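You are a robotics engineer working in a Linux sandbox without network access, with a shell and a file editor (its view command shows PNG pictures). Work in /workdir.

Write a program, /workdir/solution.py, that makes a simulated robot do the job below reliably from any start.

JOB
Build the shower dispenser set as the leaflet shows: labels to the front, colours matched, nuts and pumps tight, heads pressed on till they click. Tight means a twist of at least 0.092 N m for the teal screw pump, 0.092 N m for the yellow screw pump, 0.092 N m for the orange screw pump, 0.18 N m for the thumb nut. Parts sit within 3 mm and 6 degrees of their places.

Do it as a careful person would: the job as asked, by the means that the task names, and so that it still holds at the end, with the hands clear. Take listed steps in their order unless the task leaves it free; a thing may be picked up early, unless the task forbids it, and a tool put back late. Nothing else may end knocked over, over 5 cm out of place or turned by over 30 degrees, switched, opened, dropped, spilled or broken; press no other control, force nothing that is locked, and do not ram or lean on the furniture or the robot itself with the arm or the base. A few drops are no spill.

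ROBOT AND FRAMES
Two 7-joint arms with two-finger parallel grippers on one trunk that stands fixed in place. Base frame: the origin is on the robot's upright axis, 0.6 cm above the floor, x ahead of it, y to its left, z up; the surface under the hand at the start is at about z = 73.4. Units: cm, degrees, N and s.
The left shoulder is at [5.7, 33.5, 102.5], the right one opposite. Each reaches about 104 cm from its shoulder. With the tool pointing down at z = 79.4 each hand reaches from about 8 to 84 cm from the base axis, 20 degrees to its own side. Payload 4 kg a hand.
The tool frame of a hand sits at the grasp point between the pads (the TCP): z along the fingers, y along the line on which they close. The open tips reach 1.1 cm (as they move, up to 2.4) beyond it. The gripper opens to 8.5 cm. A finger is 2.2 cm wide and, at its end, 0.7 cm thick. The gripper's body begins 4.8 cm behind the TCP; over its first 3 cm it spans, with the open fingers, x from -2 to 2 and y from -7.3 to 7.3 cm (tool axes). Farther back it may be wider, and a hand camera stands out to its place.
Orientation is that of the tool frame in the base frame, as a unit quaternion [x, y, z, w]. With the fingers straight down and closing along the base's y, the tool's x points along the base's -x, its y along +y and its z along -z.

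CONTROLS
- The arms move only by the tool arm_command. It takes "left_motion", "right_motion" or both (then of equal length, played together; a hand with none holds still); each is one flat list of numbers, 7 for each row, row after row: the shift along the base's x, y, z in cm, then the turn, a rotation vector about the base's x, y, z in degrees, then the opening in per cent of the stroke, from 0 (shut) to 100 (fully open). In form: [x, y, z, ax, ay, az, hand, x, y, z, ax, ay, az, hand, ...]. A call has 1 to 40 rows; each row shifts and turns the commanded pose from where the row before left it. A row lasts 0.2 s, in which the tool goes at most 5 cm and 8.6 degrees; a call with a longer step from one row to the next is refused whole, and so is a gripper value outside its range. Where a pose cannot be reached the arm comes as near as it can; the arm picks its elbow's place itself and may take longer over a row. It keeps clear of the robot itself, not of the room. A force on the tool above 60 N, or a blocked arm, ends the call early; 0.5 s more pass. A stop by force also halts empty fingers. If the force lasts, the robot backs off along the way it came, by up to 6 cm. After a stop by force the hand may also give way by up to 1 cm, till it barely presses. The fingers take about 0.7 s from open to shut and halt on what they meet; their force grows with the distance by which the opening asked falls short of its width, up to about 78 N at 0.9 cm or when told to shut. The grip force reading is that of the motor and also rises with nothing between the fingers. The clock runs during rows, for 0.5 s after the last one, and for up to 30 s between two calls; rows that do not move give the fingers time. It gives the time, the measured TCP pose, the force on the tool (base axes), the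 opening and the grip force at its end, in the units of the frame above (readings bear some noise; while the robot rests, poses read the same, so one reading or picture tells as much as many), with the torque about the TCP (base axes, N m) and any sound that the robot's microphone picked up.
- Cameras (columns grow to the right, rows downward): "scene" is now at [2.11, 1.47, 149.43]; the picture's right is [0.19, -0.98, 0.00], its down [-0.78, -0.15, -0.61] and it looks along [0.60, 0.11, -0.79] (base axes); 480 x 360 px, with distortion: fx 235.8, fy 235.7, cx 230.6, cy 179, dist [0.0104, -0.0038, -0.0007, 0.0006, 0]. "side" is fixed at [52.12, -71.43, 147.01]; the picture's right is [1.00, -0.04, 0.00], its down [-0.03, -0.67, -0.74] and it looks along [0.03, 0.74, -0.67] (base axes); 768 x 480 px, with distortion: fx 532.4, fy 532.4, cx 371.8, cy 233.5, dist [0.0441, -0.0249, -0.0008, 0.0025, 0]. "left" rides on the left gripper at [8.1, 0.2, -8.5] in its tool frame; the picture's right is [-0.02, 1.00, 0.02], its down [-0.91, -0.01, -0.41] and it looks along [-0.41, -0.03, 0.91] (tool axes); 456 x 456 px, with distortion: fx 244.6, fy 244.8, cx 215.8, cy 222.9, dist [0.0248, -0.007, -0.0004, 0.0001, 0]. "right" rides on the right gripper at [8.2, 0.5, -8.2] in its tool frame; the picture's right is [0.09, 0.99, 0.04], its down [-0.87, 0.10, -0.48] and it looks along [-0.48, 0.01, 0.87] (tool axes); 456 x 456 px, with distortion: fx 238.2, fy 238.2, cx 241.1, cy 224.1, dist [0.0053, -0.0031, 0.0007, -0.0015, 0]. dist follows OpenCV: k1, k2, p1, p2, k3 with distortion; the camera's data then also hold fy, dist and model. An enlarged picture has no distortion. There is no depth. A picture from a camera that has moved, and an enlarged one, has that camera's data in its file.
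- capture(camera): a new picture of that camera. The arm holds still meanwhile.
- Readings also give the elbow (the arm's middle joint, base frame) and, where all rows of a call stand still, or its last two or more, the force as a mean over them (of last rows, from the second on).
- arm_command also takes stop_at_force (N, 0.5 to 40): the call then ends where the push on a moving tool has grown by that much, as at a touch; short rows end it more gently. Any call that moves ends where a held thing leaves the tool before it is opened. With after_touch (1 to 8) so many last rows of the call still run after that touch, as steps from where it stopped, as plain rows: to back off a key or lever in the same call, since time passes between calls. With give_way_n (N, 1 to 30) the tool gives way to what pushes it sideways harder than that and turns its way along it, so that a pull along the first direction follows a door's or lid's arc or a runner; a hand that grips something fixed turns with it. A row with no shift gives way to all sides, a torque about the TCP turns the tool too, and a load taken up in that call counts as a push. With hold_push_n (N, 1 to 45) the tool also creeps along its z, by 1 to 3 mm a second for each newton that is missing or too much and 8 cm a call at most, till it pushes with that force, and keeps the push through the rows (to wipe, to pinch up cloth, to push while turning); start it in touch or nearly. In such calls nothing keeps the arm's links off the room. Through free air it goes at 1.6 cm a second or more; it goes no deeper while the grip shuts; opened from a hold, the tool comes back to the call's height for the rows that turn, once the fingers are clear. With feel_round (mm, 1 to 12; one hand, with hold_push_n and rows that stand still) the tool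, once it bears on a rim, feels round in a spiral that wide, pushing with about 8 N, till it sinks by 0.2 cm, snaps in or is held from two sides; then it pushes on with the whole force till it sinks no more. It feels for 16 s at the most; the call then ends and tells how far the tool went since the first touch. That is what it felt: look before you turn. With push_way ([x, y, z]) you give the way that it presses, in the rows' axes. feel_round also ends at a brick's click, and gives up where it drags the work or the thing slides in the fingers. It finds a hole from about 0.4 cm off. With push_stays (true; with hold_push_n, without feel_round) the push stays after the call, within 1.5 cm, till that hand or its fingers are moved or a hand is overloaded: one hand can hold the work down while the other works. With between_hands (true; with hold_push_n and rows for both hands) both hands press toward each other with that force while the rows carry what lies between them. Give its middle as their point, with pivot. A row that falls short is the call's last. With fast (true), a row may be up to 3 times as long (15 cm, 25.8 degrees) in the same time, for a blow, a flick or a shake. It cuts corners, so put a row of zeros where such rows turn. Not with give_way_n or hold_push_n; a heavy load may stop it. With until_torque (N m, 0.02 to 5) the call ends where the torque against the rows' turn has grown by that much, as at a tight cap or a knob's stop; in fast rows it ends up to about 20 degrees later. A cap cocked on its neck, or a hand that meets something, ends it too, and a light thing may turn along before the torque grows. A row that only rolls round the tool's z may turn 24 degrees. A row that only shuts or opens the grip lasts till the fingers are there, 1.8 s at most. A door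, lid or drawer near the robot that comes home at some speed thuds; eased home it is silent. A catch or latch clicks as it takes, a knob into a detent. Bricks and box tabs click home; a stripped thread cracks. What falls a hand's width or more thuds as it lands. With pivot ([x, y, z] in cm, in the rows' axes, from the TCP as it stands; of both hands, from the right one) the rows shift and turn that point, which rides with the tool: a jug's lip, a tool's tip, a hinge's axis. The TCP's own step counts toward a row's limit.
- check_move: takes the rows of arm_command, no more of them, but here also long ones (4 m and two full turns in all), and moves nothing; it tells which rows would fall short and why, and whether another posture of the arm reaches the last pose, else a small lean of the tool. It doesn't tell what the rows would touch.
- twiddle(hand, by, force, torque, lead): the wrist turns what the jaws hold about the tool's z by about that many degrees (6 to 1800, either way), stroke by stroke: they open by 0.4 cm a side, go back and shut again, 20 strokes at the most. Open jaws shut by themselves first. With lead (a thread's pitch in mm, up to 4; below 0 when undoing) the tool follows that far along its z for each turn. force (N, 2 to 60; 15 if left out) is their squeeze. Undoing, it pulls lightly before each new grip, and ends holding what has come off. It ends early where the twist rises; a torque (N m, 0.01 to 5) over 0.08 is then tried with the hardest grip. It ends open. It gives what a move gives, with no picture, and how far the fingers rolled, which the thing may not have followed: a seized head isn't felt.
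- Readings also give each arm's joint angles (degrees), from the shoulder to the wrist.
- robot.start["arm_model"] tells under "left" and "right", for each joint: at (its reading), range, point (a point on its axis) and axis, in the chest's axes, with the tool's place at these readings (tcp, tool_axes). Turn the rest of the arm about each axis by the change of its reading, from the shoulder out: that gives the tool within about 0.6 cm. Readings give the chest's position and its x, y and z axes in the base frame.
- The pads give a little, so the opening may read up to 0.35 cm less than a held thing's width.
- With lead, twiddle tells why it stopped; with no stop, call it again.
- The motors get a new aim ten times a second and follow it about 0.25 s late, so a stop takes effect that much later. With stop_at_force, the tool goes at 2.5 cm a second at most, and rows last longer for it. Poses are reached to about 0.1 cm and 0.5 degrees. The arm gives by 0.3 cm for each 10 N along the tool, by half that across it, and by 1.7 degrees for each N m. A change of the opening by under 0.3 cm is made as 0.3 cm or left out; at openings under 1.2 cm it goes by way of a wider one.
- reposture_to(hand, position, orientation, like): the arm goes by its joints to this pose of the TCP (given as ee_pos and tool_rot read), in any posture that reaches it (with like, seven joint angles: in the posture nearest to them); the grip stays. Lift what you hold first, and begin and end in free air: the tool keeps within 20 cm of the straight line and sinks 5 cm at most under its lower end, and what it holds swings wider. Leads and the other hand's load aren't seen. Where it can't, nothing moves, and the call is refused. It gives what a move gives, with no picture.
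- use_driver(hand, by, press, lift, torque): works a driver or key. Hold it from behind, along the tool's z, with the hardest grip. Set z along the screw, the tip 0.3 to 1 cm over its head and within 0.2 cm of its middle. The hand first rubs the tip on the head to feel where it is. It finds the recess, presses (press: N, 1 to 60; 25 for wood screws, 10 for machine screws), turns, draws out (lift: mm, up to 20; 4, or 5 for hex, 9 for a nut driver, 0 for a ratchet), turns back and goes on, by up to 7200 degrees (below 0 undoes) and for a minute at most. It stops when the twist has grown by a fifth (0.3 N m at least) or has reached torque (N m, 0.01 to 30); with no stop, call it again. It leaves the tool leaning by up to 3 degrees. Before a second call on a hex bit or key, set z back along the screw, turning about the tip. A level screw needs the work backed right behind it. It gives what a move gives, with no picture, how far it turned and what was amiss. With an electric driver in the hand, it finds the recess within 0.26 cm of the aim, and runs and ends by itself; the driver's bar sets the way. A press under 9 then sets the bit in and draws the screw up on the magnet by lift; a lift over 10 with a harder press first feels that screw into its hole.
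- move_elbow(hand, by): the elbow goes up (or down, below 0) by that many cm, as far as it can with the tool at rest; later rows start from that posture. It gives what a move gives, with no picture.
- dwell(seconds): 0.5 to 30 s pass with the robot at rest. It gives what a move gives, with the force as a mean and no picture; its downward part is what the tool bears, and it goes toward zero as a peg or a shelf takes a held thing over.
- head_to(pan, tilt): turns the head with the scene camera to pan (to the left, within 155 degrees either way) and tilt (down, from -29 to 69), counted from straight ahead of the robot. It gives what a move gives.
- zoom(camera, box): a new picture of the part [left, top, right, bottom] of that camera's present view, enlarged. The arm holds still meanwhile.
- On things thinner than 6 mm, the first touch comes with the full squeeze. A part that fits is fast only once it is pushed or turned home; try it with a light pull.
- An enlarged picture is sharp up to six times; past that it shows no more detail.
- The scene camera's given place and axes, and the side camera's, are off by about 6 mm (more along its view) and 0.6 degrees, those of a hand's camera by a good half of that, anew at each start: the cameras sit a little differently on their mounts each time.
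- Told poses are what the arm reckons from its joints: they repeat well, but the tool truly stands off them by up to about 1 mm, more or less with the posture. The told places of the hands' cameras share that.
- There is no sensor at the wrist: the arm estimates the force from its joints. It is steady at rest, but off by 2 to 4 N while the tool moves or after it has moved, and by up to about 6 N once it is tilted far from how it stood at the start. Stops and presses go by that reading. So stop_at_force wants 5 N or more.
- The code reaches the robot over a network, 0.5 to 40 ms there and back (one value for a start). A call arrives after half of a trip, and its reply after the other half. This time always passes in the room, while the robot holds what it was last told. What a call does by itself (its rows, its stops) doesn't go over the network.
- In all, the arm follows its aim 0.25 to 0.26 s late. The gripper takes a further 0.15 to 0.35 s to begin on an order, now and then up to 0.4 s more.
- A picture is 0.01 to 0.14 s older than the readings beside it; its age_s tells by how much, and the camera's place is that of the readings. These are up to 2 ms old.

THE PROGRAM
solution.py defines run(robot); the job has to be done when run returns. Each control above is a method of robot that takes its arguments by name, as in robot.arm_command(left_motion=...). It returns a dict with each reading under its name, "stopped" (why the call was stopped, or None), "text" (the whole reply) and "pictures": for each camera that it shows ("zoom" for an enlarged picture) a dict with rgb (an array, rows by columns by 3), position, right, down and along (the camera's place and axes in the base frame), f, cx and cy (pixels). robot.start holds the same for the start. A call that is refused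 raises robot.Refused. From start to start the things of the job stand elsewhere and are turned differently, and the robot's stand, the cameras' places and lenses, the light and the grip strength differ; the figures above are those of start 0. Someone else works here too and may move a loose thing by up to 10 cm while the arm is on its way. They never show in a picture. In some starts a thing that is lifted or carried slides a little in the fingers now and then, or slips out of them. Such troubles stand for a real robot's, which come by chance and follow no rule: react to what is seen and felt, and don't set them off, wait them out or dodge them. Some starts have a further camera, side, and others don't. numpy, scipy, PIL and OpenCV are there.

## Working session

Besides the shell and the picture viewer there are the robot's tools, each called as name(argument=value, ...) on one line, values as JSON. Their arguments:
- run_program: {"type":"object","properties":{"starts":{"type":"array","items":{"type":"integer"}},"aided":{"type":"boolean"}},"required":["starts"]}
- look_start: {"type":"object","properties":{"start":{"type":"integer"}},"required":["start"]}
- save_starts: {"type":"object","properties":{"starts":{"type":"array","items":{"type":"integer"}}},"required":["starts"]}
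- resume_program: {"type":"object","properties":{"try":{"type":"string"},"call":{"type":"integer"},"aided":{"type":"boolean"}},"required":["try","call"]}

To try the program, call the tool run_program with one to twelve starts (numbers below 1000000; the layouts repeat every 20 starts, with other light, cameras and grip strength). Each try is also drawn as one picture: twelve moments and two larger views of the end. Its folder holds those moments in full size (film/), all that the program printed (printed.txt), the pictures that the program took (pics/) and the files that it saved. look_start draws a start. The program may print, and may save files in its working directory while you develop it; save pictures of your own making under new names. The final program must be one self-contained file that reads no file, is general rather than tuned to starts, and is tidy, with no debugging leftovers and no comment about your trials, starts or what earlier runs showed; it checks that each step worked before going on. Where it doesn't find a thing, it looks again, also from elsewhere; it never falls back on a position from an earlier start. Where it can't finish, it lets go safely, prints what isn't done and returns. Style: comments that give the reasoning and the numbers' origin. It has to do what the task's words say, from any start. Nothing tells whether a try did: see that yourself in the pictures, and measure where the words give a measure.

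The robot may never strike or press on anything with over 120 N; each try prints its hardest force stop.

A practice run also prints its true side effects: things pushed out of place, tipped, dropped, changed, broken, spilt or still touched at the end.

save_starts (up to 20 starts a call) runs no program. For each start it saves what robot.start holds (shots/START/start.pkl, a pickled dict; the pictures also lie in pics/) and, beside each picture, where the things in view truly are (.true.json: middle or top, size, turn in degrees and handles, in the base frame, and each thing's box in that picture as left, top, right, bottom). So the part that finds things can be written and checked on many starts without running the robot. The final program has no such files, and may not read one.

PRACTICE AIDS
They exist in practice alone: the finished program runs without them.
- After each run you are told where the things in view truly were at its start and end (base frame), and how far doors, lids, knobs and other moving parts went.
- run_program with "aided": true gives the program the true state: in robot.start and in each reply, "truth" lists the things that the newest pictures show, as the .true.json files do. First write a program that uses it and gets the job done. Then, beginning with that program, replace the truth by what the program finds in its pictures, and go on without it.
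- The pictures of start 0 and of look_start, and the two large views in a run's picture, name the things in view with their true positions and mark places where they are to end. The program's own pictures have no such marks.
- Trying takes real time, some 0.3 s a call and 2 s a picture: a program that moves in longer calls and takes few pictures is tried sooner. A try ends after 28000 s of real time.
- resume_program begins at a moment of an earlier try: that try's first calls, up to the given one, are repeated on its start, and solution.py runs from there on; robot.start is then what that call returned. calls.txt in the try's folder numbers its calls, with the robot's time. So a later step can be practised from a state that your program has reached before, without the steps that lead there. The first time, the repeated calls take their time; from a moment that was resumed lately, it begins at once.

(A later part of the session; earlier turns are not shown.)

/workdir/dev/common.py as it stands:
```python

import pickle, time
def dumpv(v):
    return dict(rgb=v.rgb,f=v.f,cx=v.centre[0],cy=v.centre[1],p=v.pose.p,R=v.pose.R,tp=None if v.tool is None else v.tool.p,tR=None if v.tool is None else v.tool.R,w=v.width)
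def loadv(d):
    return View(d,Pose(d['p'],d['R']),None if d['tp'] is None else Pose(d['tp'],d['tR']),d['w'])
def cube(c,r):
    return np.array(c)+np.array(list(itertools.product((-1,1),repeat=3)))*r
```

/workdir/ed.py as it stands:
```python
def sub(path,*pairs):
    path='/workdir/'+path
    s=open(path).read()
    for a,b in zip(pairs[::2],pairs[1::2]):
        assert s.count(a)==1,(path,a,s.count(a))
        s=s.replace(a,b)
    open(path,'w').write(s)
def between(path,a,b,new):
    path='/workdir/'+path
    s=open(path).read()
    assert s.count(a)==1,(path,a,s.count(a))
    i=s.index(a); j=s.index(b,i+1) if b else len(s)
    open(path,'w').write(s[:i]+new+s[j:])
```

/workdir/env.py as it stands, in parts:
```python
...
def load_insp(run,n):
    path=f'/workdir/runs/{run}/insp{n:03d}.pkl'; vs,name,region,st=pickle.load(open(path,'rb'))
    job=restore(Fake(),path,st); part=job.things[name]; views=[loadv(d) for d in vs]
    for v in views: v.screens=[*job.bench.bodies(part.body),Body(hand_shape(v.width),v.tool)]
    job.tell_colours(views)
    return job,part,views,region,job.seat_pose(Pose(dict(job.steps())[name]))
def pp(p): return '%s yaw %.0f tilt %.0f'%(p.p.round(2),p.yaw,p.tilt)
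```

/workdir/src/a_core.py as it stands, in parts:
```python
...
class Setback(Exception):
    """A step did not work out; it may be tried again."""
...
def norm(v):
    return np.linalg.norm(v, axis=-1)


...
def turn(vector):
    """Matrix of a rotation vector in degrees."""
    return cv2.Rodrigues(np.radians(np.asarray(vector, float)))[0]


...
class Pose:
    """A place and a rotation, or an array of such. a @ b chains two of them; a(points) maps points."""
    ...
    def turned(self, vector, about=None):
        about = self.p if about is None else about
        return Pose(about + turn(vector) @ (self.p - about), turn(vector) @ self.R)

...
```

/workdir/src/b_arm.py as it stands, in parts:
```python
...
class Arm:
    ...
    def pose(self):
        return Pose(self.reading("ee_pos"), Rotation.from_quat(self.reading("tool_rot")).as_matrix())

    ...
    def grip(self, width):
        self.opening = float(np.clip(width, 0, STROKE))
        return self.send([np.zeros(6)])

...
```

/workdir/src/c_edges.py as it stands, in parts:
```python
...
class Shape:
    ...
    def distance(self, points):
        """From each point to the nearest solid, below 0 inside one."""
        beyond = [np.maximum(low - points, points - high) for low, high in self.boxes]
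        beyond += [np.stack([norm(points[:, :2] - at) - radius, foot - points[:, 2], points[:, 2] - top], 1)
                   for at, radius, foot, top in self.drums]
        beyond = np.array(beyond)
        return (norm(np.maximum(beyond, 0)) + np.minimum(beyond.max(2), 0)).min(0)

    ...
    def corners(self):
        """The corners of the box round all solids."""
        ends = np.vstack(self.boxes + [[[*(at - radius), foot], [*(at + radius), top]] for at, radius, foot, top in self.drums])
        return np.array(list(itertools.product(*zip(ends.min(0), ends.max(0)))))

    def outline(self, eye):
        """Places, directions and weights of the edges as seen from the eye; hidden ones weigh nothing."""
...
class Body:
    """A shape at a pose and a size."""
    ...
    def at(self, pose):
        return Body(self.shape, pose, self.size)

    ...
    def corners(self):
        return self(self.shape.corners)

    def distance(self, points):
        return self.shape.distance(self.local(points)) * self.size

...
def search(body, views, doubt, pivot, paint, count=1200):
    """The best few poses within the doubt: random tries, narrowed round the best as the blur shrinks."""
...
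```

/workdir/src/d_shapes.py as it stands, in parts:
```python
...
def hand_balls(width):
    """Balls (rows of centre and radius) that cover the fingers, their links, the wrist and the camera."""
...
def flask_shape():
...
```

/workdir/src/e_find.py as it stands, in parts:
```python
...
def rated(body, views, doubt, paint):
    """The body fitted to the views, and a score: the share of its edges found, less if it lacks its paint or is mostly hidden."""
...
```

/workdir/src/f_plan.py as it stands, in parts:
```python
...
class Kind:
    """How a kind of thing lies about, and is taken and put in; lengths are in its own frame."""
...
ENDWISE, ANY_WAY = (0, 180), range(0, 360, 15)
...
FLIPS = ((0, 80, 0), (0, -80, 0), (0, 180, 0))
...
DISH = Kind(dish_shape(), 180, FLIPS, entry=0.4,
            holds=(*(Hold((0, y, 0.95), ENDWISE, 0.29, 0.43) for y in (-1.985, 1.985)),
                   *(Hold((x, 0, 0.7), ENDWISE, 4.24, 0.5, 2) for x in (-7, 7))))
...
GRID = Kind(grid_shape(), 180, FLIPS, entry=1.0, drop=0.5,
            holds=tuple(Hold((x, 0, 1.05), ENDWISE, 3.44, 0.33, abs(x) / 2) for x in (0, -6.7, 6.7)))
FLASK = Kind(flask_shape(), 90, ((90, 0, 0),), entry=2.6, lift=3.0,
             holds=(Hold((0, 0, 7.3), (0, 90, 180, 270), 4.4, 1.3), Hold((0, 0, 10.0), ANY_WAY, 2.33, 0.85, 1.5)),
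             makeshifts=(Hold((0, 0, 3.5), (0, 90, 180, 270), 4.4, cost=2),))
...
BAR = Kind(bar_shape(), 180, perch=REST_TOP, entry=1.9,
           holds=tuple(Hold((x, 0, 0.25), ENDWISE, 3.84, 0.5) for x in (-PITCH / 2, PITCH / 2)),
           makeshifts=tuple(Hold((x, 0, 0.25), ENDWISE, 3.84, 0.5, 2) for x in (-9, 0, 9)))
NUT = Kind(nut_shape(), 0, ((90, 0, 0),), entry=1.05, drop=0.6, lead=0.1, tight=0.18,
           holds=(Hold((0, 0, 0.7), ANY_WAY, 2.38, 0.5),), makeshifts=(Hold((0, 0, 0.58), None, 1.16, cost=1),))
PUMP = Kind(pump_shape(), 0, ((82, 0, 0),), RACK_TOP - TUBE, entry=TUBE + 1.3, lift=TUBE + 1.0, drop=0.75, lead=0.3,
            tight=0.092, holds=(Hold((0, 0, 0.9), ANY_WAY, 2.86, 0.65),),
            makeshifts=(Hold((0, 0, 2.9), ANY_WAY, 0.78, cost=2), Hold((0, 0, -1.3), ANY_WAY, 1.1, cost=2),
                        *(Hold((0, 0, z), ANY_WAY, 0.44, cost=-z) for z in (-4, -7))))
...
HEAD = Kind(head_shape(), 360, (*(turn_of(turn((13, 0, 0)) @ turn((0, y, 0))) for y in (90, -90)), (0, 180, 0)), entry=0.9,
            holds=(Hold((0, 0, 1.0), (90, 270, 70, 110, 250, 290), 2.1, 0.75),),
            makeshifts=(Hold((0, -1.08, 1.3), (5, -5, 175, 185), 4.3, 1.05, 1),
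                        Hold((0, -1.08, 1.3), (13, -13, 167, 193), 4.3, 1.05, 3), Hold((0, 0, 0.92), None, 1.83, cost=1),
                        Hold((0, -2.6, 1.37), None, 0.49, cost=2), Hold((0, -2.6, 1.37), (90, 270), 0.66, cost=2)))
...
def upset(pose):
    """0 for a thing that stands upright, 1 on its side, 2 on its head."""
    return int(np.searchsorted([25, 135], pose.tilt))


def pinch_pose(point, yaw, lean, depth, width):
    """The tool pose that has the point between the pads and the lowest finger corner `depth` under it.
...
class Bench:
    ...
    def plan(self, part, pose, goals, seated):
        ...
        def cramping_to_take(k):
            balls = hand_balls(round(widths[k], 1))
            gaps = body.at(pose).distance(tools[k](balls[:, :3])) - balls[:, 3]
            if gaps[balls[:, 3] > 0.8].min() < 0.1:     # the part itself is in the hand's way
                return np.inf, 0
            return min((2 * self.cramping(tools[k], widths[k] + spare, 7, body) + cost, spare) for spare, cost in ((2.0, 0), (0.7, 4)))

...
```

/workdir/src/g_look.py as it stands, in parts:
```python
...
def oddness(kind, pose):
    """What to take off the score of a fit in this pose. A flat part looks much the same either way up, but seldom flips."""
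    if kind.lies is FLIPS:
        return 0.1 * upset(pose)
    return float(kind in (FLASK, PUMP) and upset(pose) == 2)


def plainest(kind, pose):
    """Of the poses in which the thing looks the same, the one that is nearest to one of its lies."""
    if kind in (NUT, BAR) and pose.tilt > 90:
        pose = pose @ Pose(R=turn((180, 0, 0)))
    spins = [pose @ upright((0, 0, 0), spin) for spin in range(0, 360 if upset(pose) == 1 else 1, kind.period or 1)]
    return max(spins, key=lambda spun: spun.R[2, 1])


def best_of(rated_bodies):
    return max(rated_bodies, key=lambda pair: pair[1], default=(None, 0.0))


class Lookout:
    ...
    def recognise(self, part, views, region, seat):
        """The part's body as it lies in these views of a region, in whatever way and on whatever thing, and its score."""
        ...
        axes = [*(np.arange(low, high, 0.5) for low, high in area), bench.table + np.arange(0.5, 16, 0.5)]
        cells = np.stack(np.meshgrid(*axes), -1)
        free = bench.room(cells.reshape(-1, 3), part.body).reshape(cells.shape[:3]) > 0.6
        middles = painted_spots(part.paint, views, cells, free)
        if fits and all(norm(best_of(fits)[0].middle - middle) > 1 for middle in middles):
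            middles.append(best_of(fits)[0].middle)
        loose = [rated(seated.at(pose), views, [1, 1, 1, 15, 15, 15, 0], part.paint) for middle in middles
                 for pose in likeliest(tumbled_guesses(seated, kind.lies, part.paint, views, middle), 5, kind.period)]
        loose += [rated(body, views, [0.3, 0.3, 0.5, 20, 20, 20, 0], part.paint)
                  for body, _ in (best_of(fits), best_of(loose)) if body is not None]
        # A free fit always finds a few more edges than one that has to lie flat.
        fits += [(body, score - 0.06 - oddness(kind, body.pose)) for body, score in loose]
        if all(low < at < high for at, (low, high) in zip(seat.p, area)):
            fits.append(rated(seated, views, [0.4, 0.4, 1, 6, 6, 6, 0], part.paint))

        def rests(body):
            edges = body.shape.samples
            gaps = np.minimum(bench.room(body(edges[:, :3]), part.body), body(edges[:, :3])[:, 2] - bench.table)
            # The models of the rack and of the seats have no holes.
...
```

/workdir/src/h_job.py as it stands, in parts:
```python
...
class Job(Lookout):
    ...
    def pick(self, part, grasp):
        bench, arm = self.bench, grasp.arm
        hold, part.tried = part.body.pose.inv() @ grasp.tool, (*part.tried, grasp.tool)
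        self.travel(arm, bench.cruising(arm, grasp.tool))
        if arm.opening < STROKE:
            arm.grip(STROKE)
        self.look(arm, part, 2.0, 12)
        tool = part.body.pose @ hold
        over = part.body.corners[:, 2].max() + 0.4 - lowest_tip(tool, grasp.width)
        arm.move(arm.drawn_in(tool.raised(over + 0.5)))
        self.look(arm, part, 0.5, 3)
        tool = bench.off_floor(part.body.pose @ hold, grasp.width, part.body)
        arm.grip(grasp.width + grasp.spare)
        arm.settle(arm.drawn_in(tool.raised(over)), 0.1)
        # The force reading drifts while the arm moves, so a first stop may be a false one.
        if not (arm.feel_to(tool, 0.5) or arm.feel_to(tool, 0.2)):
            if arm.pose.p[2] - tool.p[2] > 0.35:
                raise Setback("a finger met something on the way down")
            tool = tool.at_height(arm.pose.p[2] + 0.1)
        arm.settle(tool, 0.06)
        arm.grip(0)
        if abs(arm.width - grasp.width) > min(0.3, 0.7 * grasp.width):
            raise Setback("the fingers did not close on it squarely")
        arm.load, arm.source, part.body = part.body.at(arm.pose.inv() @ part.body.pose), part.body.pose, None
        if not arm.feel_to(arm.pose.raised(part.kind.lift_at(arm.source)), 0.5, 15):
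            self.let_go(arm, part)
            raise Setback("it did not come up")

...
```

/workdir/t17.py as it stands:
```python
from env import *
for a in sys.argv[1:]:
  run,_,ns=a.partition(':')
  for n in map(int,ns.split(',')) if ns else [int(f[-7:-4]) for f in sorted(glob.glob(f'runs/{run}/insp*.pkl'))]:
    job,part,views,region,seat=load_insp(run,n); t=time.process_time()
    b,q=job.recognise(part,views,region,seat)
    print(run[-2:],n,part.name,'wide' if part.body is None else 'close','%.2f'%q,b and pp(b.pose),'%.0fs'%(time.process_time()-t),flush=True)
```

View /workdir/pics/m.png

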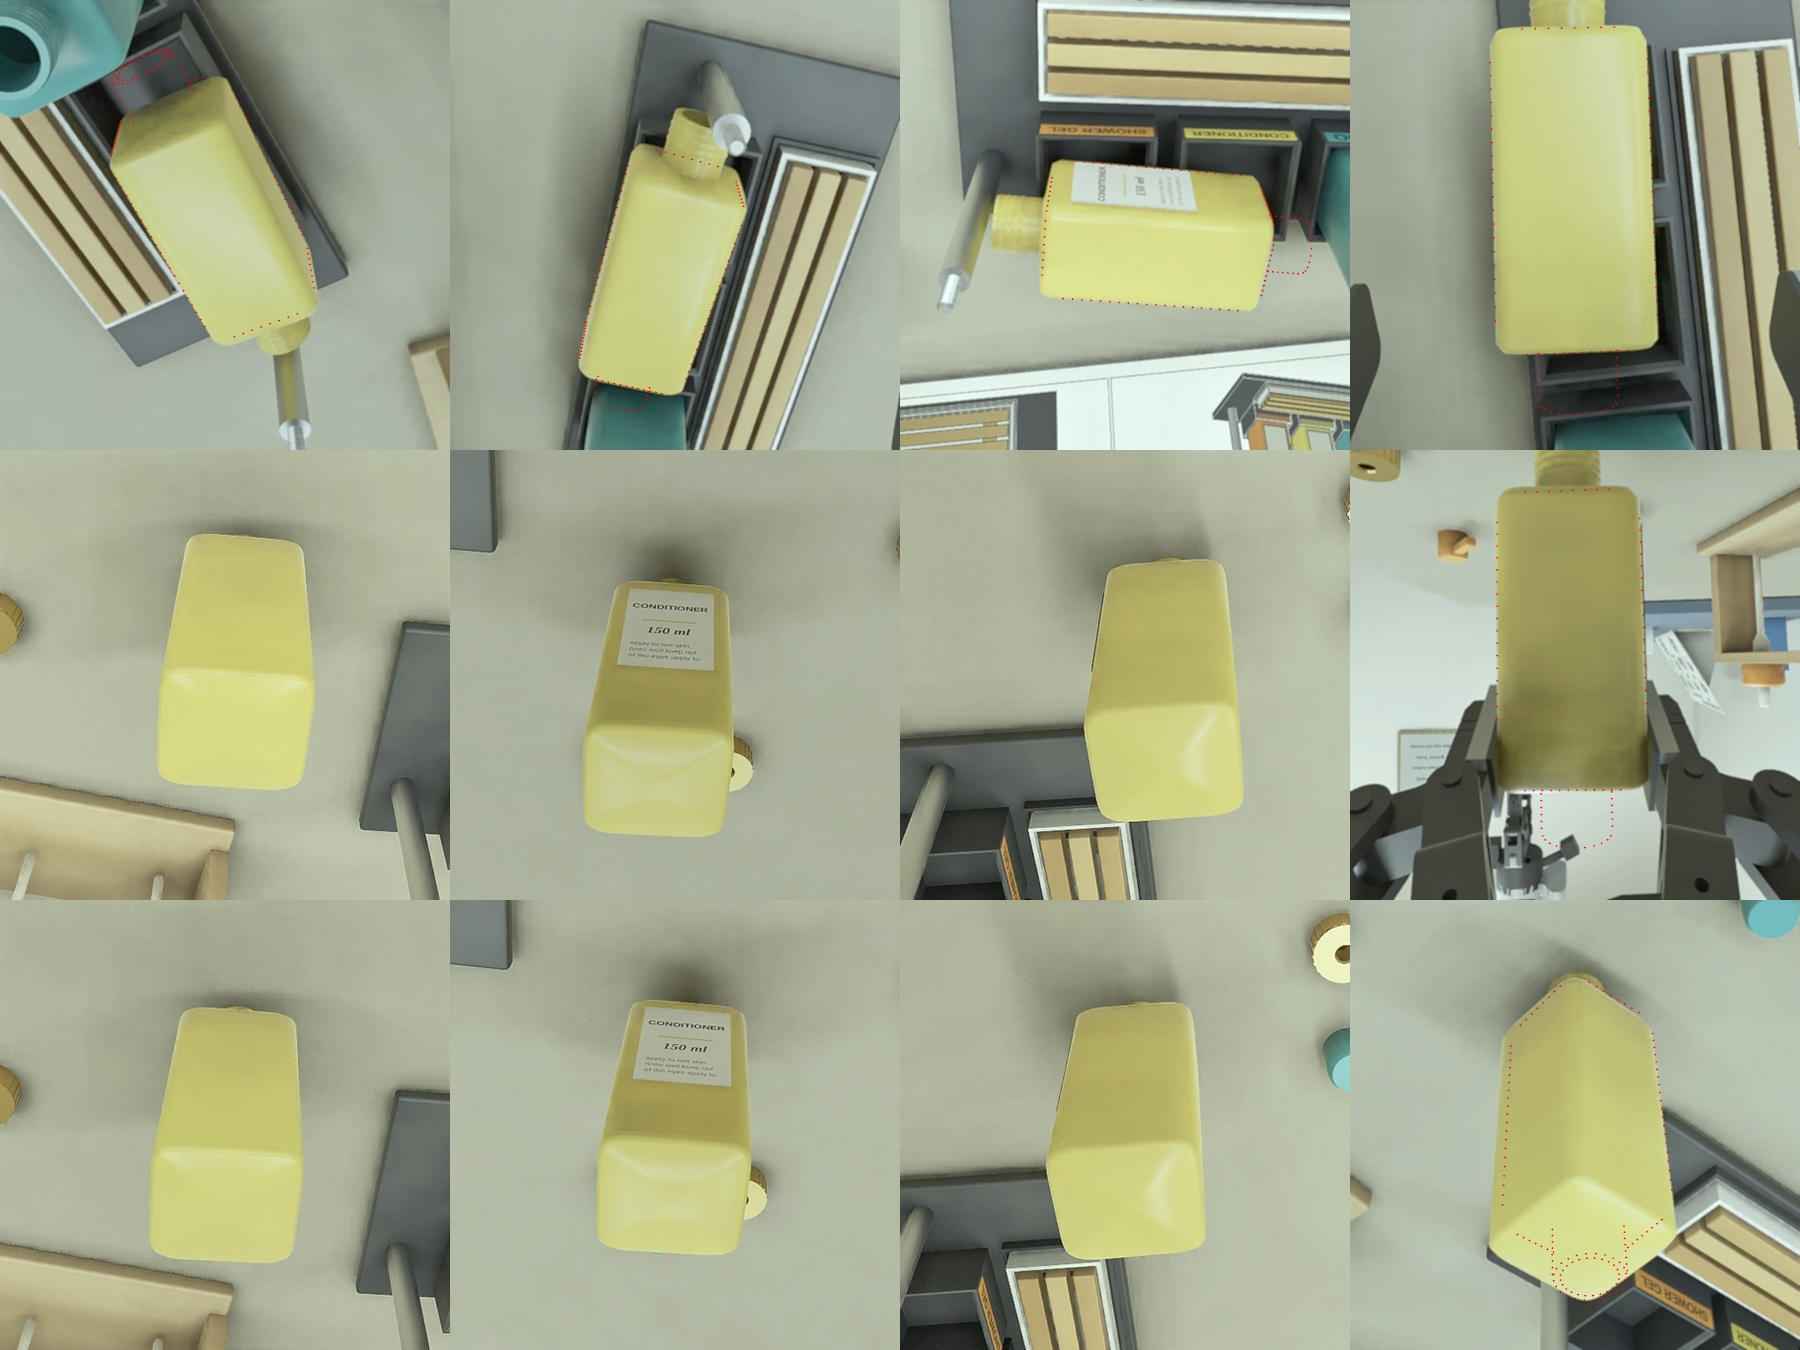

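```bash
cd /workdir && cat > /tmp/e1.py <<'E'
from ed import *
sub('src/g_look.py',
'''    """What to take off the score of a fit in this pose. A flat part looks much the same either way up, but seldom flips."""
    if kind.lies is FLIPS:
        return 0.1 * upset(pose)
    return float(kind in (FLASK, PUMP) and upset(pose) == 2)
''','''    """What to take off the score of a fit in this pose.

    A flat part's plain underside fits the outline of an upright one too, so it has to fit clearly better.
    A pump cannot stand on its stem.
    """
    if kind.lies is FLIPS:
        return 0.045 * upset(pose)
    return float(kind is PUMP and upset(pose) == 2)
''',
'''        loose += [rated(body, views, [0.3, 0.3, 0.5, 20, 20, 20, 0], part.paint)
                  for body, _ in (best_of(fits), best_of(loose)) if body is not None]
''','''        for body in [body for body, _ in (best_of(fits), best_of(loose)) if body is not None]:
            # It may lean on something, or lie the other way round with much the same outline.
            reverse = body.at(body.pose.turned(180 * body.pose.R[:, 1], body.corners.mean(0)))
            loose += [rated(body, views, [0.3, 0.3, 0.5, 20, 20, 20, 0], part.paint),
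                      rated(reverse, views, [*np.maximum(0.3, 2.2 * abs(body.pose.R[:, 2])), 4, 4, 4, 0], part.paint)]
''')
sub('src/f_plan.py',
'''FLASK = Kind(flask_shape(), 90, ((90, 0, 0),), entry''','''FLASK = Kind(flask_shape(), 90, ((90, 0, 0), (180, 0, 0)), entry''',
'''            balls = hand_balls(round(widths[k], 1))
            gaps = body.at(pose).distance(tools[k](balls[:, :3])) - balls[:, 3]
            if gaps[balls[:, 3] > 0.8].min() < 0.1:     # the part itself is in the hand's way
''','''            balls = hand_balls(round(widths[k], 1))
            gaps = body.at(pose).distance(tools[k](balls[:, :3])) - balls[:, 3]
            if gaps[balls[:, 3] > 0.8].min() < 0.1 or gaps.min() < -0.3:     # the part itself is in the hand's way
''')
sub('src/h_job.py',
'''        arm.grip(0)
        if abs(arm.width - grasp.width) > min(0.3, 0.7 * grasp.width):
            raise Setback("the fingers did not close on it squarely")
''','''        for opening in (grasp.width - 0.6, 0):      # in two steps: fingers that shut on nothing reach down into the table
            arm.grip(opening)
            if abs(arm.width - grasp.width) > min(0.3, 0.7 * grasp.width):
                raise Setback("the fingers did not close on it squarely")
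''')
E
PYTHONPATH=. python /tmp/e1.py; cat > t38.py <<'E'
from env import *
for name,kind in dict(DISH=DISH,GRID=GRID,FLASK=FLASK,BAR=BAR,NUT=NUT,PUMP=PUMP,HEAD=HEAD).items():
    body=Body(kind.shape,Pose())
    for hold in kind.holds+kind.makeshifts:
        for yaw in list(hold.yaws or ENDWISE)[:3 if kind is HEAD else 1]:
            s=''
            for lean in np.arange(-180,180,7.5):
                t=Pose(hold.point, turn((0 if hold.yaws else 90, 0, 0)))@ pinch_pose((0, 0, 0), yaw, lean, hold.depth,hold.width)
                balls=hand_balls(round(hold.width,1)); gaps=body.distance(t(balls[:,:3]))-balls[:,3]
                s+='#' if gaps[balls[:,3]>0.8].min()<0.1 else 'X' if gaps.min()<-0.3 else 'x' if gaps.min()<-0.15 else '.'
            print('%-6s'%name,s,hold.point,yaw,hold.width)
E
python t38.py; python t17.py 033_start172:56,65,70 033_start161:9,19,24
```

```text
DISH   XXXXXXX########X.................X########XXXXXX (0, -1.985, 0.95) 0 0.29
DISH   XXXXXXX########X.................X########XXXXXX (0, 1.985, 0.95) 0 0.29
DISH   ......#########................................. (-7, 0, 0.7) 0 4.24
DISH   ..............................##########........ (7, 0, 0.7) 0 4.24
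GRID   ..........#####...................#####......... (0, 0, 1.05) 0 3.44
GRID   ......#########................................. (-6.7, 0, 1.05) 0 3.44
GRID   ..............................##########........ (6.7, 0, 1.05) 0 3.44
FLASK  #####.......................................#### (0, 0, 7.3) 0 4.4
FLASK  ########XXXx.........................xXXX####### (0, 0, 10.0) 0 2.33
FLASK  ....................#########................... (0, 0, 3.5) 0 4.4
BAR    ......#########...................#####......... (-3.095, 0, 0.25) 0 3.84
BAR    ..........#####...............#########......... (3.095, 0, 0.25) 0 3.84
BAR    ......#########................................. (-9, 0, 0.25) 0 3.84
BAR    ......###.#####................##.#####......... (0, 0, 0.25) 0 3.84
BAR    ..............................#########......... (9, 0, 0.25) 0 3.84
NUT    ................................................ (0, 0, 0.7) 0 2.38
NUT    ................................................ (0, 0, 0.58) 0 1.16
PUMP   ###...........................................## (0, 0, 0.9) 0 2.86
PUMP   ###XXXXXXXx...........................xXXXX#XX## (0, 0, 2.9) 0 0.78
PUMP   ...............xXXXXXXXXXXXXXXXXXx.............. (0, 0, -1.3) 0 1.1
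PUMP   ...................###########.................. (0, 0, -4) 0 0.44
PUMP   ......................#####..................... (0, 0, -7) 0 0.44
HEAD   ................................................ (0, 0, 1.0) 90 2.1
HEAD   ................................................ (0, 0, 1.0) 270 2.1
HEAD   .................................XxXxXx......... (0, 0, 1.0) 70 2.1
HEAD   ................................................ (0, -1.08, 1.3) 5 4.3
HEAD   ................................................ (0, -1.08, 1.3) -5 4.3
HEAD   ................................................ (0, -1.08, 1.3) 175 4.3
HEAD   ................................................ (0, -1.08, 1.3) 13 4.3
HEAD   ................................................ (0, -1.08, 1.3) -13 4.3
HEAD   ................................................ (0, -1.08, 1.3) 167 4.3
HEAD   ................................................ (0, 0, 0.92) 0 1.83
HEAD   ................................................ (0, 0, 0.92) 180 1.83
HEAD   #####XX...................................XX#### (0, -2.6, 1.37) 0 0.49
HEAD   #####XX...................................XX#### (0, -2.6, 1.37) 180 0.49
HEAD   ....xXX######XXXx............................... (0, -2.6, 1.37) 90 0.66
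HEAD   ................................xXXX######XXx... (0, -2.6, 1.37) 270 0.66
72 56 yellow flask close 0.54 [65.43  7.8  80.1 ] yaw -7 tilt 90 14s
72 65 yellow flask close 0.56 [ 53.07 -10.82  85.05] yaw -3 tilt 180 11s
72 70 yellow flask close 0.58 [ 53.08 -10.82  85.06] yaw -3 tilt 180 11s
61 9 drip dish close 0.54 [48.03 -4.78 75.24] yaw 176 tilt 172 21s
61 19 drip dish close 0.53 [48.09 -4.48 74.76] yaw -179 tilt 180 20s
61 24 drip dish close 0.52 [48.25 -4.33 74.73] yaw -179 tilt 180 20s
```

```bash
cd /workdir && cat dev/xr.py; grep "== saved sb[1-3] " runs/033_start161/log.txt; grep "== saved sb[4-5] " runs/033_start172/log.txt
cat > t39.py <<'E'
from env import *
import re
from multiprocessing import Pool
def one(f):
    run=f.split('/')[1]; n=int(f[-7:-4])
    try: job,part,views,region,seat=load_insp(run,n)
    except Exception as e: return
    if part.body is None: return
    m=re.search(r'best ([-0-9.]+); inspect fit%03d (.*)'%n,open(f'runs/{run}/log.txt').read())
    if not m or 'None' in m.group(2): return
    b,q=job.recognise(part,views,region,seat)
    if b is None: return '%s %d LOST %s'%(run,n,m.group(0))
    b=b.at(plainest(part.kind,b.pose))
    old=np.array([float(x) for x in re.findall(r'-?\d+\.?\d*',m.group(2))])
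    same=norm(old[:3]-b.pose.p)<0.5 and abs(old[4]-b.pose.tilt)<10
    return '%s %s %d %.2f %s | %s %s'%('same' if same else 'DIFF',run,n,q,pp(b.pose),m.group(1),m.group(2))
with Pool(2) as p:
    for r in p.imap(one,sorted(glob.glob('runs/0[23]*/insp*.pkl'),reverse=True)):
        if r: print(r,flush=True)
E
(OMP_NUM_THREADS=1 nohup python t39.py > /tmp/t39.txt 2>&1 &)
```

```text
def run(robot):
    import glob
    quiet()
    for f in sorted(glob.glob('/workdir/runs/0[2-9]*/state_*.pkl'),reverse=True):
        n=pickle.load(open(f,'rb'))['now']
        if abs(n['t']-robot.start['t'])<3 and norm(np.subtract(n['left_joint angles'],robot.start['left_joint angles']))<3 and norm(np.subtract(n['right_joint angles'],robot.start['right_joint angles']))<3: break
    else: return say('no state',robot.start['t'])
    say('resume',f); job=restore(robot,f)
    if '_sb' in f:
        first=[1]; ins=Job.install
        def once(s,*a):
            if first: first.pop(); raise Setback('resumed')
            return ins(s,*a)
        Job.install=once
    finish(job)
== saved sb1 call 51 t 124.7
== saved sb2 call 84 t 233.4
== saved sb3 call 119 t 321.7
== saved sb4 call 255 t 522.0
== saved sb5 call 296 t 607.1
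```

```bash
cd /workdir && sed 's/    finish(job)/    finish(job,job.unfitted()[0].name)/' dev/xr.py > dev/xs.py && ./mk xs
```

```text
(no output)
```

resume_program(try="033_start161", call=51)

```text
start 161: the program ran to its end; ended at 874 s after 245 calls; force stops 0; side effects: none; picture: runs/034_start161/film.png
truly, at the start (base frame, cm): dispenser stand middle [49.0, 5.3, 79.3], turned 8.0 degrees; shampoo refill flask middle [30.9, 37.6, 78.9], turned -152.0 degrees; conditioner refill flask middle [28.2, 5.9, 78.9], turned 53.0 degrees; shower gel refill flask middle [70.7, 42.3, 78.9], turned 24.0 degrees; lock bar middle [40.4, 41.0, 74.3], turned -59.0 degrees; drip dish middle [41.2, 20.6, 73.9], turned -179.0 degrees; bamboo drip grid middle [31.0, -12.9, 73.9], turned 88.0 degrees; thumb nut middle [45.8, -15.7, 73.8], turned -103.0 degrees; thumb nut middle [38.3, -24.3, 73.8], turned 107.0 degrees; teal screw pump middle [59.2, -28.8, 80.9], turned -79.0 degrees; yellow screw pump middle [56.8, -22.8, 80.9], turned -179.0 degrees; orange screw pump middle [54.4, -16.7, 80.9], turned -104.0 degrees; teal pump head middle [48.0, -24.6, 74.2], turned -125.0 degrees; yellow pump head middle [39.7, -6.9, 74.2], turned -70.0 degrees; orange pump head middle [37.0, -15.9, 74.2], turned 52.0 degrees; pump rack middle [56.8, -22.8, 78.4], turned -68.0 degrees
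truly, at the end (base frame, cm): dispenser stand middle [49.0, 5.3, 79.3], turned 8.0 degrees; shampoo refill flask middle [30.9, 37.6, 78.9], turned -152.0 degrees; conditioner refill flask middle [28.2, 5.9, 78.9], turned 53.0 degrees; shower gel refill flask middle [70.7, 42.3, 78.9], turned 24.0 degrees; lock bar middle [40.4, 41.0, 74.3], turned -59.0 degrees; drip dish middle [49.5, 2.2, 74.9], turned 8.0 degrees; bamboo drip grid middle [31.0, -12.9, 73.9], turned 88.0 degrees; thumb nut middle [45.8, -15.7, 73.8], turned -103.0 degrees; thumb nut middle [38.3, -24.3, 73.8], turned 107.0 degrees; teal screw pump middle [59.2, -28.9, 80.9], turned -79.0 degrees; yellow screw pump middle [56.8, -22.8, 80.9], turned -179.0 degrees; orange screw pump middle [54.4, -16.7, 80.9], turned -104.0 degrees; teal pump head middle [48.0, -24.6, 74.2], turned -125.0 degrees; yellow pump head middle [38.7, -12.5, 74.2], turned -82.0 degrees; orange pump head middle [37.0, -15.9, 74.2], turned 52.0 degrees; lock bar rest middle [40.2, 40.7, 73.9], turned -92.0 degrees
resume /workdir/runs/033_start161/state_sb1.pkl
DONE ['drip dish: it is no longer where it was', 'drip dish: it is no longer where it was', 'drip dish: it is no longer where it was', 'drip dish: it is no longer where it was'] 904s
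```

resume_program(try="033_start172", call=296)

```text
start 172: the program ran to its end; ended at 867 s after 115 calls; force stops 0; side effects: none; picture: runs/035_start172/film.png
truly, at the start (base frame, cm): dispenser stand middle [61.6, 7.6, 80.1], turned -93.0 degrees; shampoo refill flask middle [56.3, 48.4, 79.8], turned 157.0 degrees; conditioner refill flask middle [67.7, 29.6, 79.8], turned 5.0 degrees; shower gel refill flask middle [41.3, 20.1, 79.8], turned -172.0 degrees; lock bar middle [48.2, 39.5, 76.2], turned 108.0 degrees; drip dish middle [43.8, 5.6, 75.2], turned -123.0 degrees; bamboo drip grid middle [38.3, -17.5, 75.2], turned 97.0 degrees; thumb nut middle [45.0, -13.4, 75.1], turned -105.0 degrees; thumb nut middle [56.1, -20.7, 75.1], turned 162.0 degrees; teal screw pump middle [68.3, -20.0, 81.6], turned 52.0 degrees; yellow screw pump middle [69.6, -14.2, 81.6], turned -88.0 degrees; orange screw pump middle [67.0, -25.9, 81.6], turned 90.0 degrees; teal pump head middle [44.0, -9.1, 75.5], turned -61.0 degrees; yellow pump head middle [54.6, -25.3, 75.5], turned -93.0 degrees; orange pump head middle [45.6, -23.8, 75.5], turned 142.0 degrees; pump rack middle [68.3, -20.0, 79.3], turned -103.0 degrees
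truly, at the end (base frame, cm): dispenser stand middle [63.0, 10.8, 80.1], turned -97.0 degrees; shampoo refill flask middle [66.5, 16.4, 80.7], turned -97.0 degrees; conditioner refill flask middle [65.7, 10.4, 80.7], turned -97.0 degrees; shower gel refill flask middle [41.1, 20.1, 79.8], turned -172.0 degrees; lock bar middle [48.2, 39.5, 76.2], turned 108.0 degrees; drip dish middle [60.1, 11.1, 76.2], turned 83.0 degrees; bamboo drip grid middle [60.1, 11.1, 76.5], turned 82.0 degrees; thumb nut middle [45.0, -13.4, 75.1], turned -105.0 degrees; thumb nut middle [56.1, -20.7, 75.1], turned 162.0 degrees; teal screw pump middle [68.3, -20.0, 81.6], turned 52.0 degrees; yellow screw pump middle [69.6, -14.2, 81.6], turned -88.0 degrees; orange screw pump middle [67.0, -25.9, 81.6], turned 90.0 degrees; teal pump head middle [44.0, -9.1, 75.5], turned -61.0 degrees; yellow pump head middle [54.6, -25.3, 75.5], turned -93.0 degrees; orange pump head middle [45.6, -23.8, 75.5], turned 142.0 degrees; lock bar rest middle [48.6, 39.6, 75.3], turned -86.0 degrees
resume /workdir/runs/033_start172/state_sb5.pkl
DONE ['yellow flask: it is no longer where it was'] 222s
```

```bash
cd /workdir && ./lg 034_start161 200 200 | grep -v "genexpr\|refit\|see_stand\|UNWIND\|survey\|saved\|SETBACK"; echo; ./lg 035_start172 200 200 | grep -v "genexpr\|refit\|see_stand\|UNWIND\|survey\|saved\|SETBACK"; grep -c same /tmp/t39.txt; grep -v same /tmp/t39.txt
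```

```text
resume /workdir/runs/033_start161/state_sb1.pkl
drip dish: resumed
drip dish(1) 0.35; best 0.47; inspect fit003 drip dish [48.03 -4.74 75.27] yaw -4 tilt 173
plan drip dish left cost 9.7 w 4.5 lean 36 to [56.33 -5.43 82.23] yaw -120 tilt 80
 fit004 look q=0.57 d [-0.04 -0.03 0. 0. -0. 0.02] at [47.99 -4.77 75.27] yaw -3.9 0.2s
 fit005 look q=0.43 d [-0.09 0.03 0. 0. 0. 0.02] at [47.91 -4.74 75.27] yaw -3.9 0.1s
 route [(39, -4, 3), (39, -4, 7), (57, -3, 21), (57, -3, 20)]
 fit006 see_load q=0.80 d [ 0.01 -0.01 0.02 -1.98 -0.2 0.59] at [-7.8 -0.1 -0.21] yaw -179.2 0.1s
plan drip dish right cost 5.9 w 0.3 lean 35 to [49. 19. 73.2] yaw 0 tilt 0
 fit009 look q=0.27 d [ 0.97 0.37 0. 0. 0. -11.36] at [57.3 -5.06 82.23] yaw -131.4 0.2s
drip dish: it is no longer where it was
drip dish(1) 0.33; best 0.39; inspect fit012 drip dish [61.35 -0.16 75.86] yaw -128 tilt 167
plan drip dish right cost 11.0 w 4.5 lean 43 to [55.67 -5.43 82.23] yaw 120 tilt 80
 fit013 look q=0.81 d [ 0.01 -0.01 0. 0. -0. -0.36] at [61.36 -0.18 75.86] yaw -128.7 0.1s
 fit014 look q=0.63 d [ 0.31 0.42 0. -0. -0. 0.19] at [61.67 0.25 75.86] yaw -128.5 0.1s
 route [(65, 5, 5), (65, 5, 7), (67, -6, 7), (55, -6, 7), (55, -6, 5)]
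 fit015 see_load q=0.34 d [ 0.01 0.18 0.22 0.01 -1.71 1.59] at [ 7.37 0.17 -0.55] yaw 1.8 0.1s
plan drip dish right cost 5.2 w 0.3 lean 57 to [56. -6. 73.2] yaw 180 tilt 0
 fit018 look q=0.16 d [ -1.72 0.71 0. 0. -0. -10.97] at [53.95 -4.72 82.23] yaw 109.0 0.2s
drip dish: it is no longer where it was
drip dish(1) 0.10; best 0.07; inspect fit021 drip dish None
drip dish(1) 0.19; best 0.62; inspect fit022 drip dish [49.9 -0.41 76.91] yaw -56 tilt 166
drip dish(1) 0.17; best 0.66; inspect fit023 drip dish [49.9 -0.41 76.9 ] yaw -56 tilt 166
plan drip dish right cost 9.2 w 4.5 lean 26 to [55.67 -5.43 82.23] yaw -60 tilt 80
 fit024 look q=0.61 d [-0.01 -0. 0. -0. 0. -0.04] at [49.89 -0.41 76.9 ] yaw -56.1 0.2s
 fit025 look q=0.98 d [-0.05 0.05 0. 0. -0. -0.02] at [49.83 -0.36 76.9 ] yaw -56.1 0.1s
 route [(53, -5, 4), (53, -5, 7), (45, -5, 7), (55, -5, 7), (55, -5, 5)]
 fit026 see_load q=0.71 d [ 0. 0.01 0.03 -0.11 -0.01 -0.2 ] at [ 7.34 -0.01 -0.49] yaw 179.7 0.1s
plan drip dish right cost 5.7 w 0.3 lean 50 to [56. -6. 73.2] yaw 0 tilt 0
 fit029 look q=0.12 d [ -0.66 0.7 0. 0. -0. -15.64] at [55.01 -4.73 82.23] yaw -75.6 0.2s
drip dish: it is no longer where it was
drip dish(1) 0.32; best 0.55; inspect fit032 drip dish [54.01 -3.64 75.94] yaw 104 tilt 173
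plan drip dish right cost 8.7 w 4.5 lean 61 to [56.43 -5.67 82.23] yaw 150 tilt 80
 fit033 look q=0.59 d [ 0.01 0.02 0. -0. -0. -0.1 ] at [54.02 -3.62 75.94] yaw 103.7 0.1s
 fit034 look q=0.77 d [-0.02 0.02 0. -0. 0. 0.04] at [54. -3.6 75.94] yaw 103.8 0.1s
 route [(55, -9, 3), (55, -9, 7), (49, -1, 7), (57, -6, 7), (57, -6, 6)]
 fit035 see_load q=0.76 d [-0.02 0.08 0.05 0.23 0.35 -0.36] at [-7.28 0.14 -0.21] yaw 179.5 0.1s
plan drip dish right cost 6.2 w 0.3 lean 35 to [49. 19. 73.2] yaw 180 tilt 0
 fit038 look q=0.11 d [ 1.41 0.18 0. -0. 0. -0.68] at [57.84 -5.49 82.23] yaw 149.3 0.2s
drip dish: it is no longer where it was
drip dish(1) 0.66; best 0.66; inspect fit041 drip dish [ 61.2 -11.85 73.23] yaw 150 tilt 0
plan drip dish right cost 0.4 w 0.3 lean 0 to [49.45 2.33 74.26] yaw 8 tilt 0
 fit042 look q=0.81 d [-0.19 0.14 0. 0. 0. -0.03] at [ 61.01 -11.71 73.23] yaw 149.8 0.2s
 fit043 look q=0.89 d [-0.06 -0.01 0. 0. 0. -0.03] at [ 60.95 -11.71 73.23] yaw 149.7 0.1s
 route [(61, -9, 5), (61, -9, 7), (64, -4, 7), (49, 0, 7), (49, 0, 5)]
 fit044 see_load q=0.82 d [ 0. -0.02 0.02 0.39 0.22 -0.3 ] at [-0.01 -2.07 -1.46] yaw 179.8 0.1s
 lower True [ 0.06 -0.05 0.24 0.18 0.13 -0.15] [-0.1 -1.2 5.1]
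 fit050 check q=0.82 d [ 0.06 -0.12 0.02 -0.13 -0.11 0.09] at [49.48 2.24 74.29] yaw 8.1 0.3s
check drip dish True [ 0.04 -0.12 0.02] yaw 0 tilt 0
DONE ['drip dish: it is no longer where it was', 'drip dish: it is no longer where it was', 'drip dish: it is no longer where it was', 'drip dish: it is no longer where it was'] 904s

resume /workdir/runs/033_start172/state_sb5.pkl
yellow flask: resumed
yellow flask(1) 0.61; best 0.61; inspect fit003 yellow flask [ 53.08 -10.81 85.04] yaw -2 tilt 180
plan yellow flask right cost 6.4 w 4.2 lean 45 to [51.6 10.49 76.76] yaw -150 tilt 90
 fit004 look q=0.62 d [-0.04 0.02 0. 0. -0. 2.71] at [ 53.04 -10.79 85.04] yaw 0.3 0.1s
 fit005 look q=0.58 d [ 0.06 0.02 0. 0. -0. -2.51] at [ 53.1 -10.78 85.04] yaw -2.2 0.1s
 route [(53, -11, 6), (53, -11, 8), (48, 15, 7), (48, 15, 6)]
 fit006 see_load q=0.15 d [-0.13 -0.21 0.01 -1.16 0.37 -0.02] at [-0.13 -0.16 -7.06] yaw -90.1 0.1s
 #333 t=689 arm_command {'stop_at_force': 8} r [49.73, 14.01, 78.02] F [0.1, 4.0, 8.5] M [-1.18, -0.3, 0.24] w 4.28 37.8 stopped in row 10 (right hand): force
plan yellow flask right cost 10.5 w 4.2 lean 30 to [50. 18. 74.64] yaw -150 tilt 0
 fit009 look q=0.33 d [ 0.63 -0.28 0. 0. 0. 3.09] at [52.23 10.22 76.76] yaw -146.9 0.2s
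yellow flask: it is no longer where it was
yellow flask(1) 0.60; best 0.60; inspect fit012 yellow flask [50.91 11.97 76.89] yaw -147 tilt 90
plan yellow flask right cost 9.0 w 4.2 lean 30 to [51. 19. 74.64] yaw -150 tilt 0
 fit013 look q=0.70 d [ 0.06 0.11 0. -0. -0. 0.09] at [50.98 12.08 76.89] yaw -146.8 0.2s
 fit014 look q=0.47 d [ 0.02 0.14 0. 0. -0. 0.37] at [51. 12.22 76.89] yaw -146.4 0.1s
 route [(48, 16, 6), (48, 16, 8), (51, 17, 9), (51, 17, 8)]
 fit015 see_load q=0.75 d [-0.13 0.01 -0.05 0.03 -0.01 -0.24] at [-0.59 0.01 -3.97] yaw -90.1 0.1s
 fit018 look q=0.74 d [0.12 0.08 0. 0. 0. 0.52] at [51.12 19.08 74.64] yaw -149.5 0.2s
 votes [-0. 0.46 -0.52 -0. ] [-0.0, 0.46, 0.52, -0.0]
plan yellow flask left cost 0.0 w 4.2 lean 0 to [65.54 10.33 75.58] yaw -97 tilt 0
 fit019 look q=0.69 d [-0.11 -0.14 0. 0. 0. -0.64] at [51.01 18.93 74.64] yaw -60.1 0.2s
 fit020 look q=0.69 d [ 0.05 -0.01 0. 0. 0. 0.32] at [51.06 18.92 74.64] yaw -59.8 0.1s
 route [(51, 18, 11), (51, 18, 12), (50, 9, 12), (65, 10, 12)]
 fit021 see_load q=0.79 d [ 0.04 0.06 0.01 0.1 -0.28 0.29] at [ 0.03 0.01 -6.5 ] yaw 180.0 0.1s
 lower True [ 0.04 0.02 0.01 -0.13 -0.15 -0.06] [-0.6 0.6 0.7]
 fit027 check q=0.72 d [0.01 0.04 0.06 0.11 0.01 0.01] at [65.61 10.37 75.64] yaw -97.3 0.2s
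 votes [-0. -0.27 -0. -0. ] [-0.0, 0.27, -0.0, -0.0]
 votes [ 0.36 0. -0. -0. ] [0.36, 0.0, -0.0, -0.0]
check yellow flask True [-0.04 0. 0.06] yaw 0 tilt 0
DONE ['yellow flask: it is no longer where it was'] 222s
140
DIFF 033_start172 56 0.54 [65.43  7.8  80.1 ] yaw -7 tilt 90 | 0.49 yellow flask [64.4  -0.49 80.13] yaw 173 tilt 90
DIFF 033_start165 14 0.40 [61.99  8.89 76.51] yaw -55 tilt 165 | 0.39 drip dish [62.56  8.7  75.13] yaw 125 tilt 16
DIFF 033_start165 9 0.62 [62.24  9.   76.97] yaw -55 tilt 174 | 0.45 drip dish [62.21  9.38 74.76] yaw 125 tilt 0
DIFF 033_start161 39 0.52 [48.33 -4.39 74.76] yaw -179 tilt 180 | 0.46 drip dish [48.32 -4.39 73.21] yaw 1 tilt 0
DIFF 033_start161 34 0.53 [48.26 -4.38 74.73] yaw -179 tilt 180 | 0.49 drip dish [48.25 -4.39 73.2 ] yaw 1 tilt 0
DIFF 033_start161 29 0.52 [48.26 -4.39 74.74] yaw -179 tilt 180 | 0.47 drip dish [48.25 -4.39 73.21] yaw 1 tilt 0
DIFF 033_start161 24 0.52 [48.25 -4.33 74.73] yaw -179 tilt 180 | 0.41 drip dish [48.24 -4.32 73.2 ] yaw 1 tilt 0
DIFF 033_start161 19 0.53 [48.09 -4.48 74.76] yaw -179 tilt 180 | 0.48 drip dish [48.08 -4.48 73.22] yaw 1 tilt 0
DIFF 024_start113 72 0.79 [47.25 40.   75.95] yaw 109 tilt 0 | 0.47 lock bar [47.29 40.03 75.73] yaw -71 tilt 32
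DIFF 024_start113 65 0.82 [47.23 40.01 75.94] yaw 109 tilt 0 | 0.50 lock bar [47.28 40.04 75.73] yaw -71 tilt 33
DIFF 024_start110 154 0.49 [72.32 -4.07 81.12] yaw -87 tilt 61 | 0.54 lock bar [71.93 -4.81 81.33] yaw -87 tilt 40
DIFF 024_start110 149 0.47 [72.39 -3.94 81.03] yaw -87 tilt 64 | 0.49 lock bar [72.34 -4.61 80.88] yaw -87 tilt 61
DIFF 024_start110 122 0.46 [72.27 -4.64 81.2 ] yaw -87 tilt 59 | 0.50 lock bar [71.97 -4.35 81.25] yaw -87 tilt 44
DIFF 024_start110 104 0.82 [44.92 24.42 74.78] yaw 119 tilt 0 | 0.47 lock bar [44.93 24.5  74.39] yaw -61 tilt 33
DIFF 024_start110 99 0.79 [46.02 25.09 74.78] yaw 123 tilt 0 | 0.46 lock bar [46.03 24.99 74.36] yaw 123 tilt 32
DIFF 024_start110 87 0.49 [72.37 -4.03 81.08] yaw -87 tilt 64 | 0.50 lock bar [72.33 -4.57 80.91] yaw -87 tilt 61
```

```bash
cd /workdir && python -c "
import cv2
import numpy as np
ims=[cv2.imread('runs/034_start161/fit%03d.jpg'%n) for n in (12,23,32)]+[cv2.imread('runs/033_start165/fit%03d.jpg'%n) for n in (9,14)]+[cv2.imread('runs/033_start172/fit009.jpg')]
ims=[cv2.resize(i,(960,320)) for i in ims]
cv2.imwrite('pics/m.png',np.hstack([np.vstack(ims[:3]),np.vstack(ims[3:])]))"
```

```text
(no output)
```

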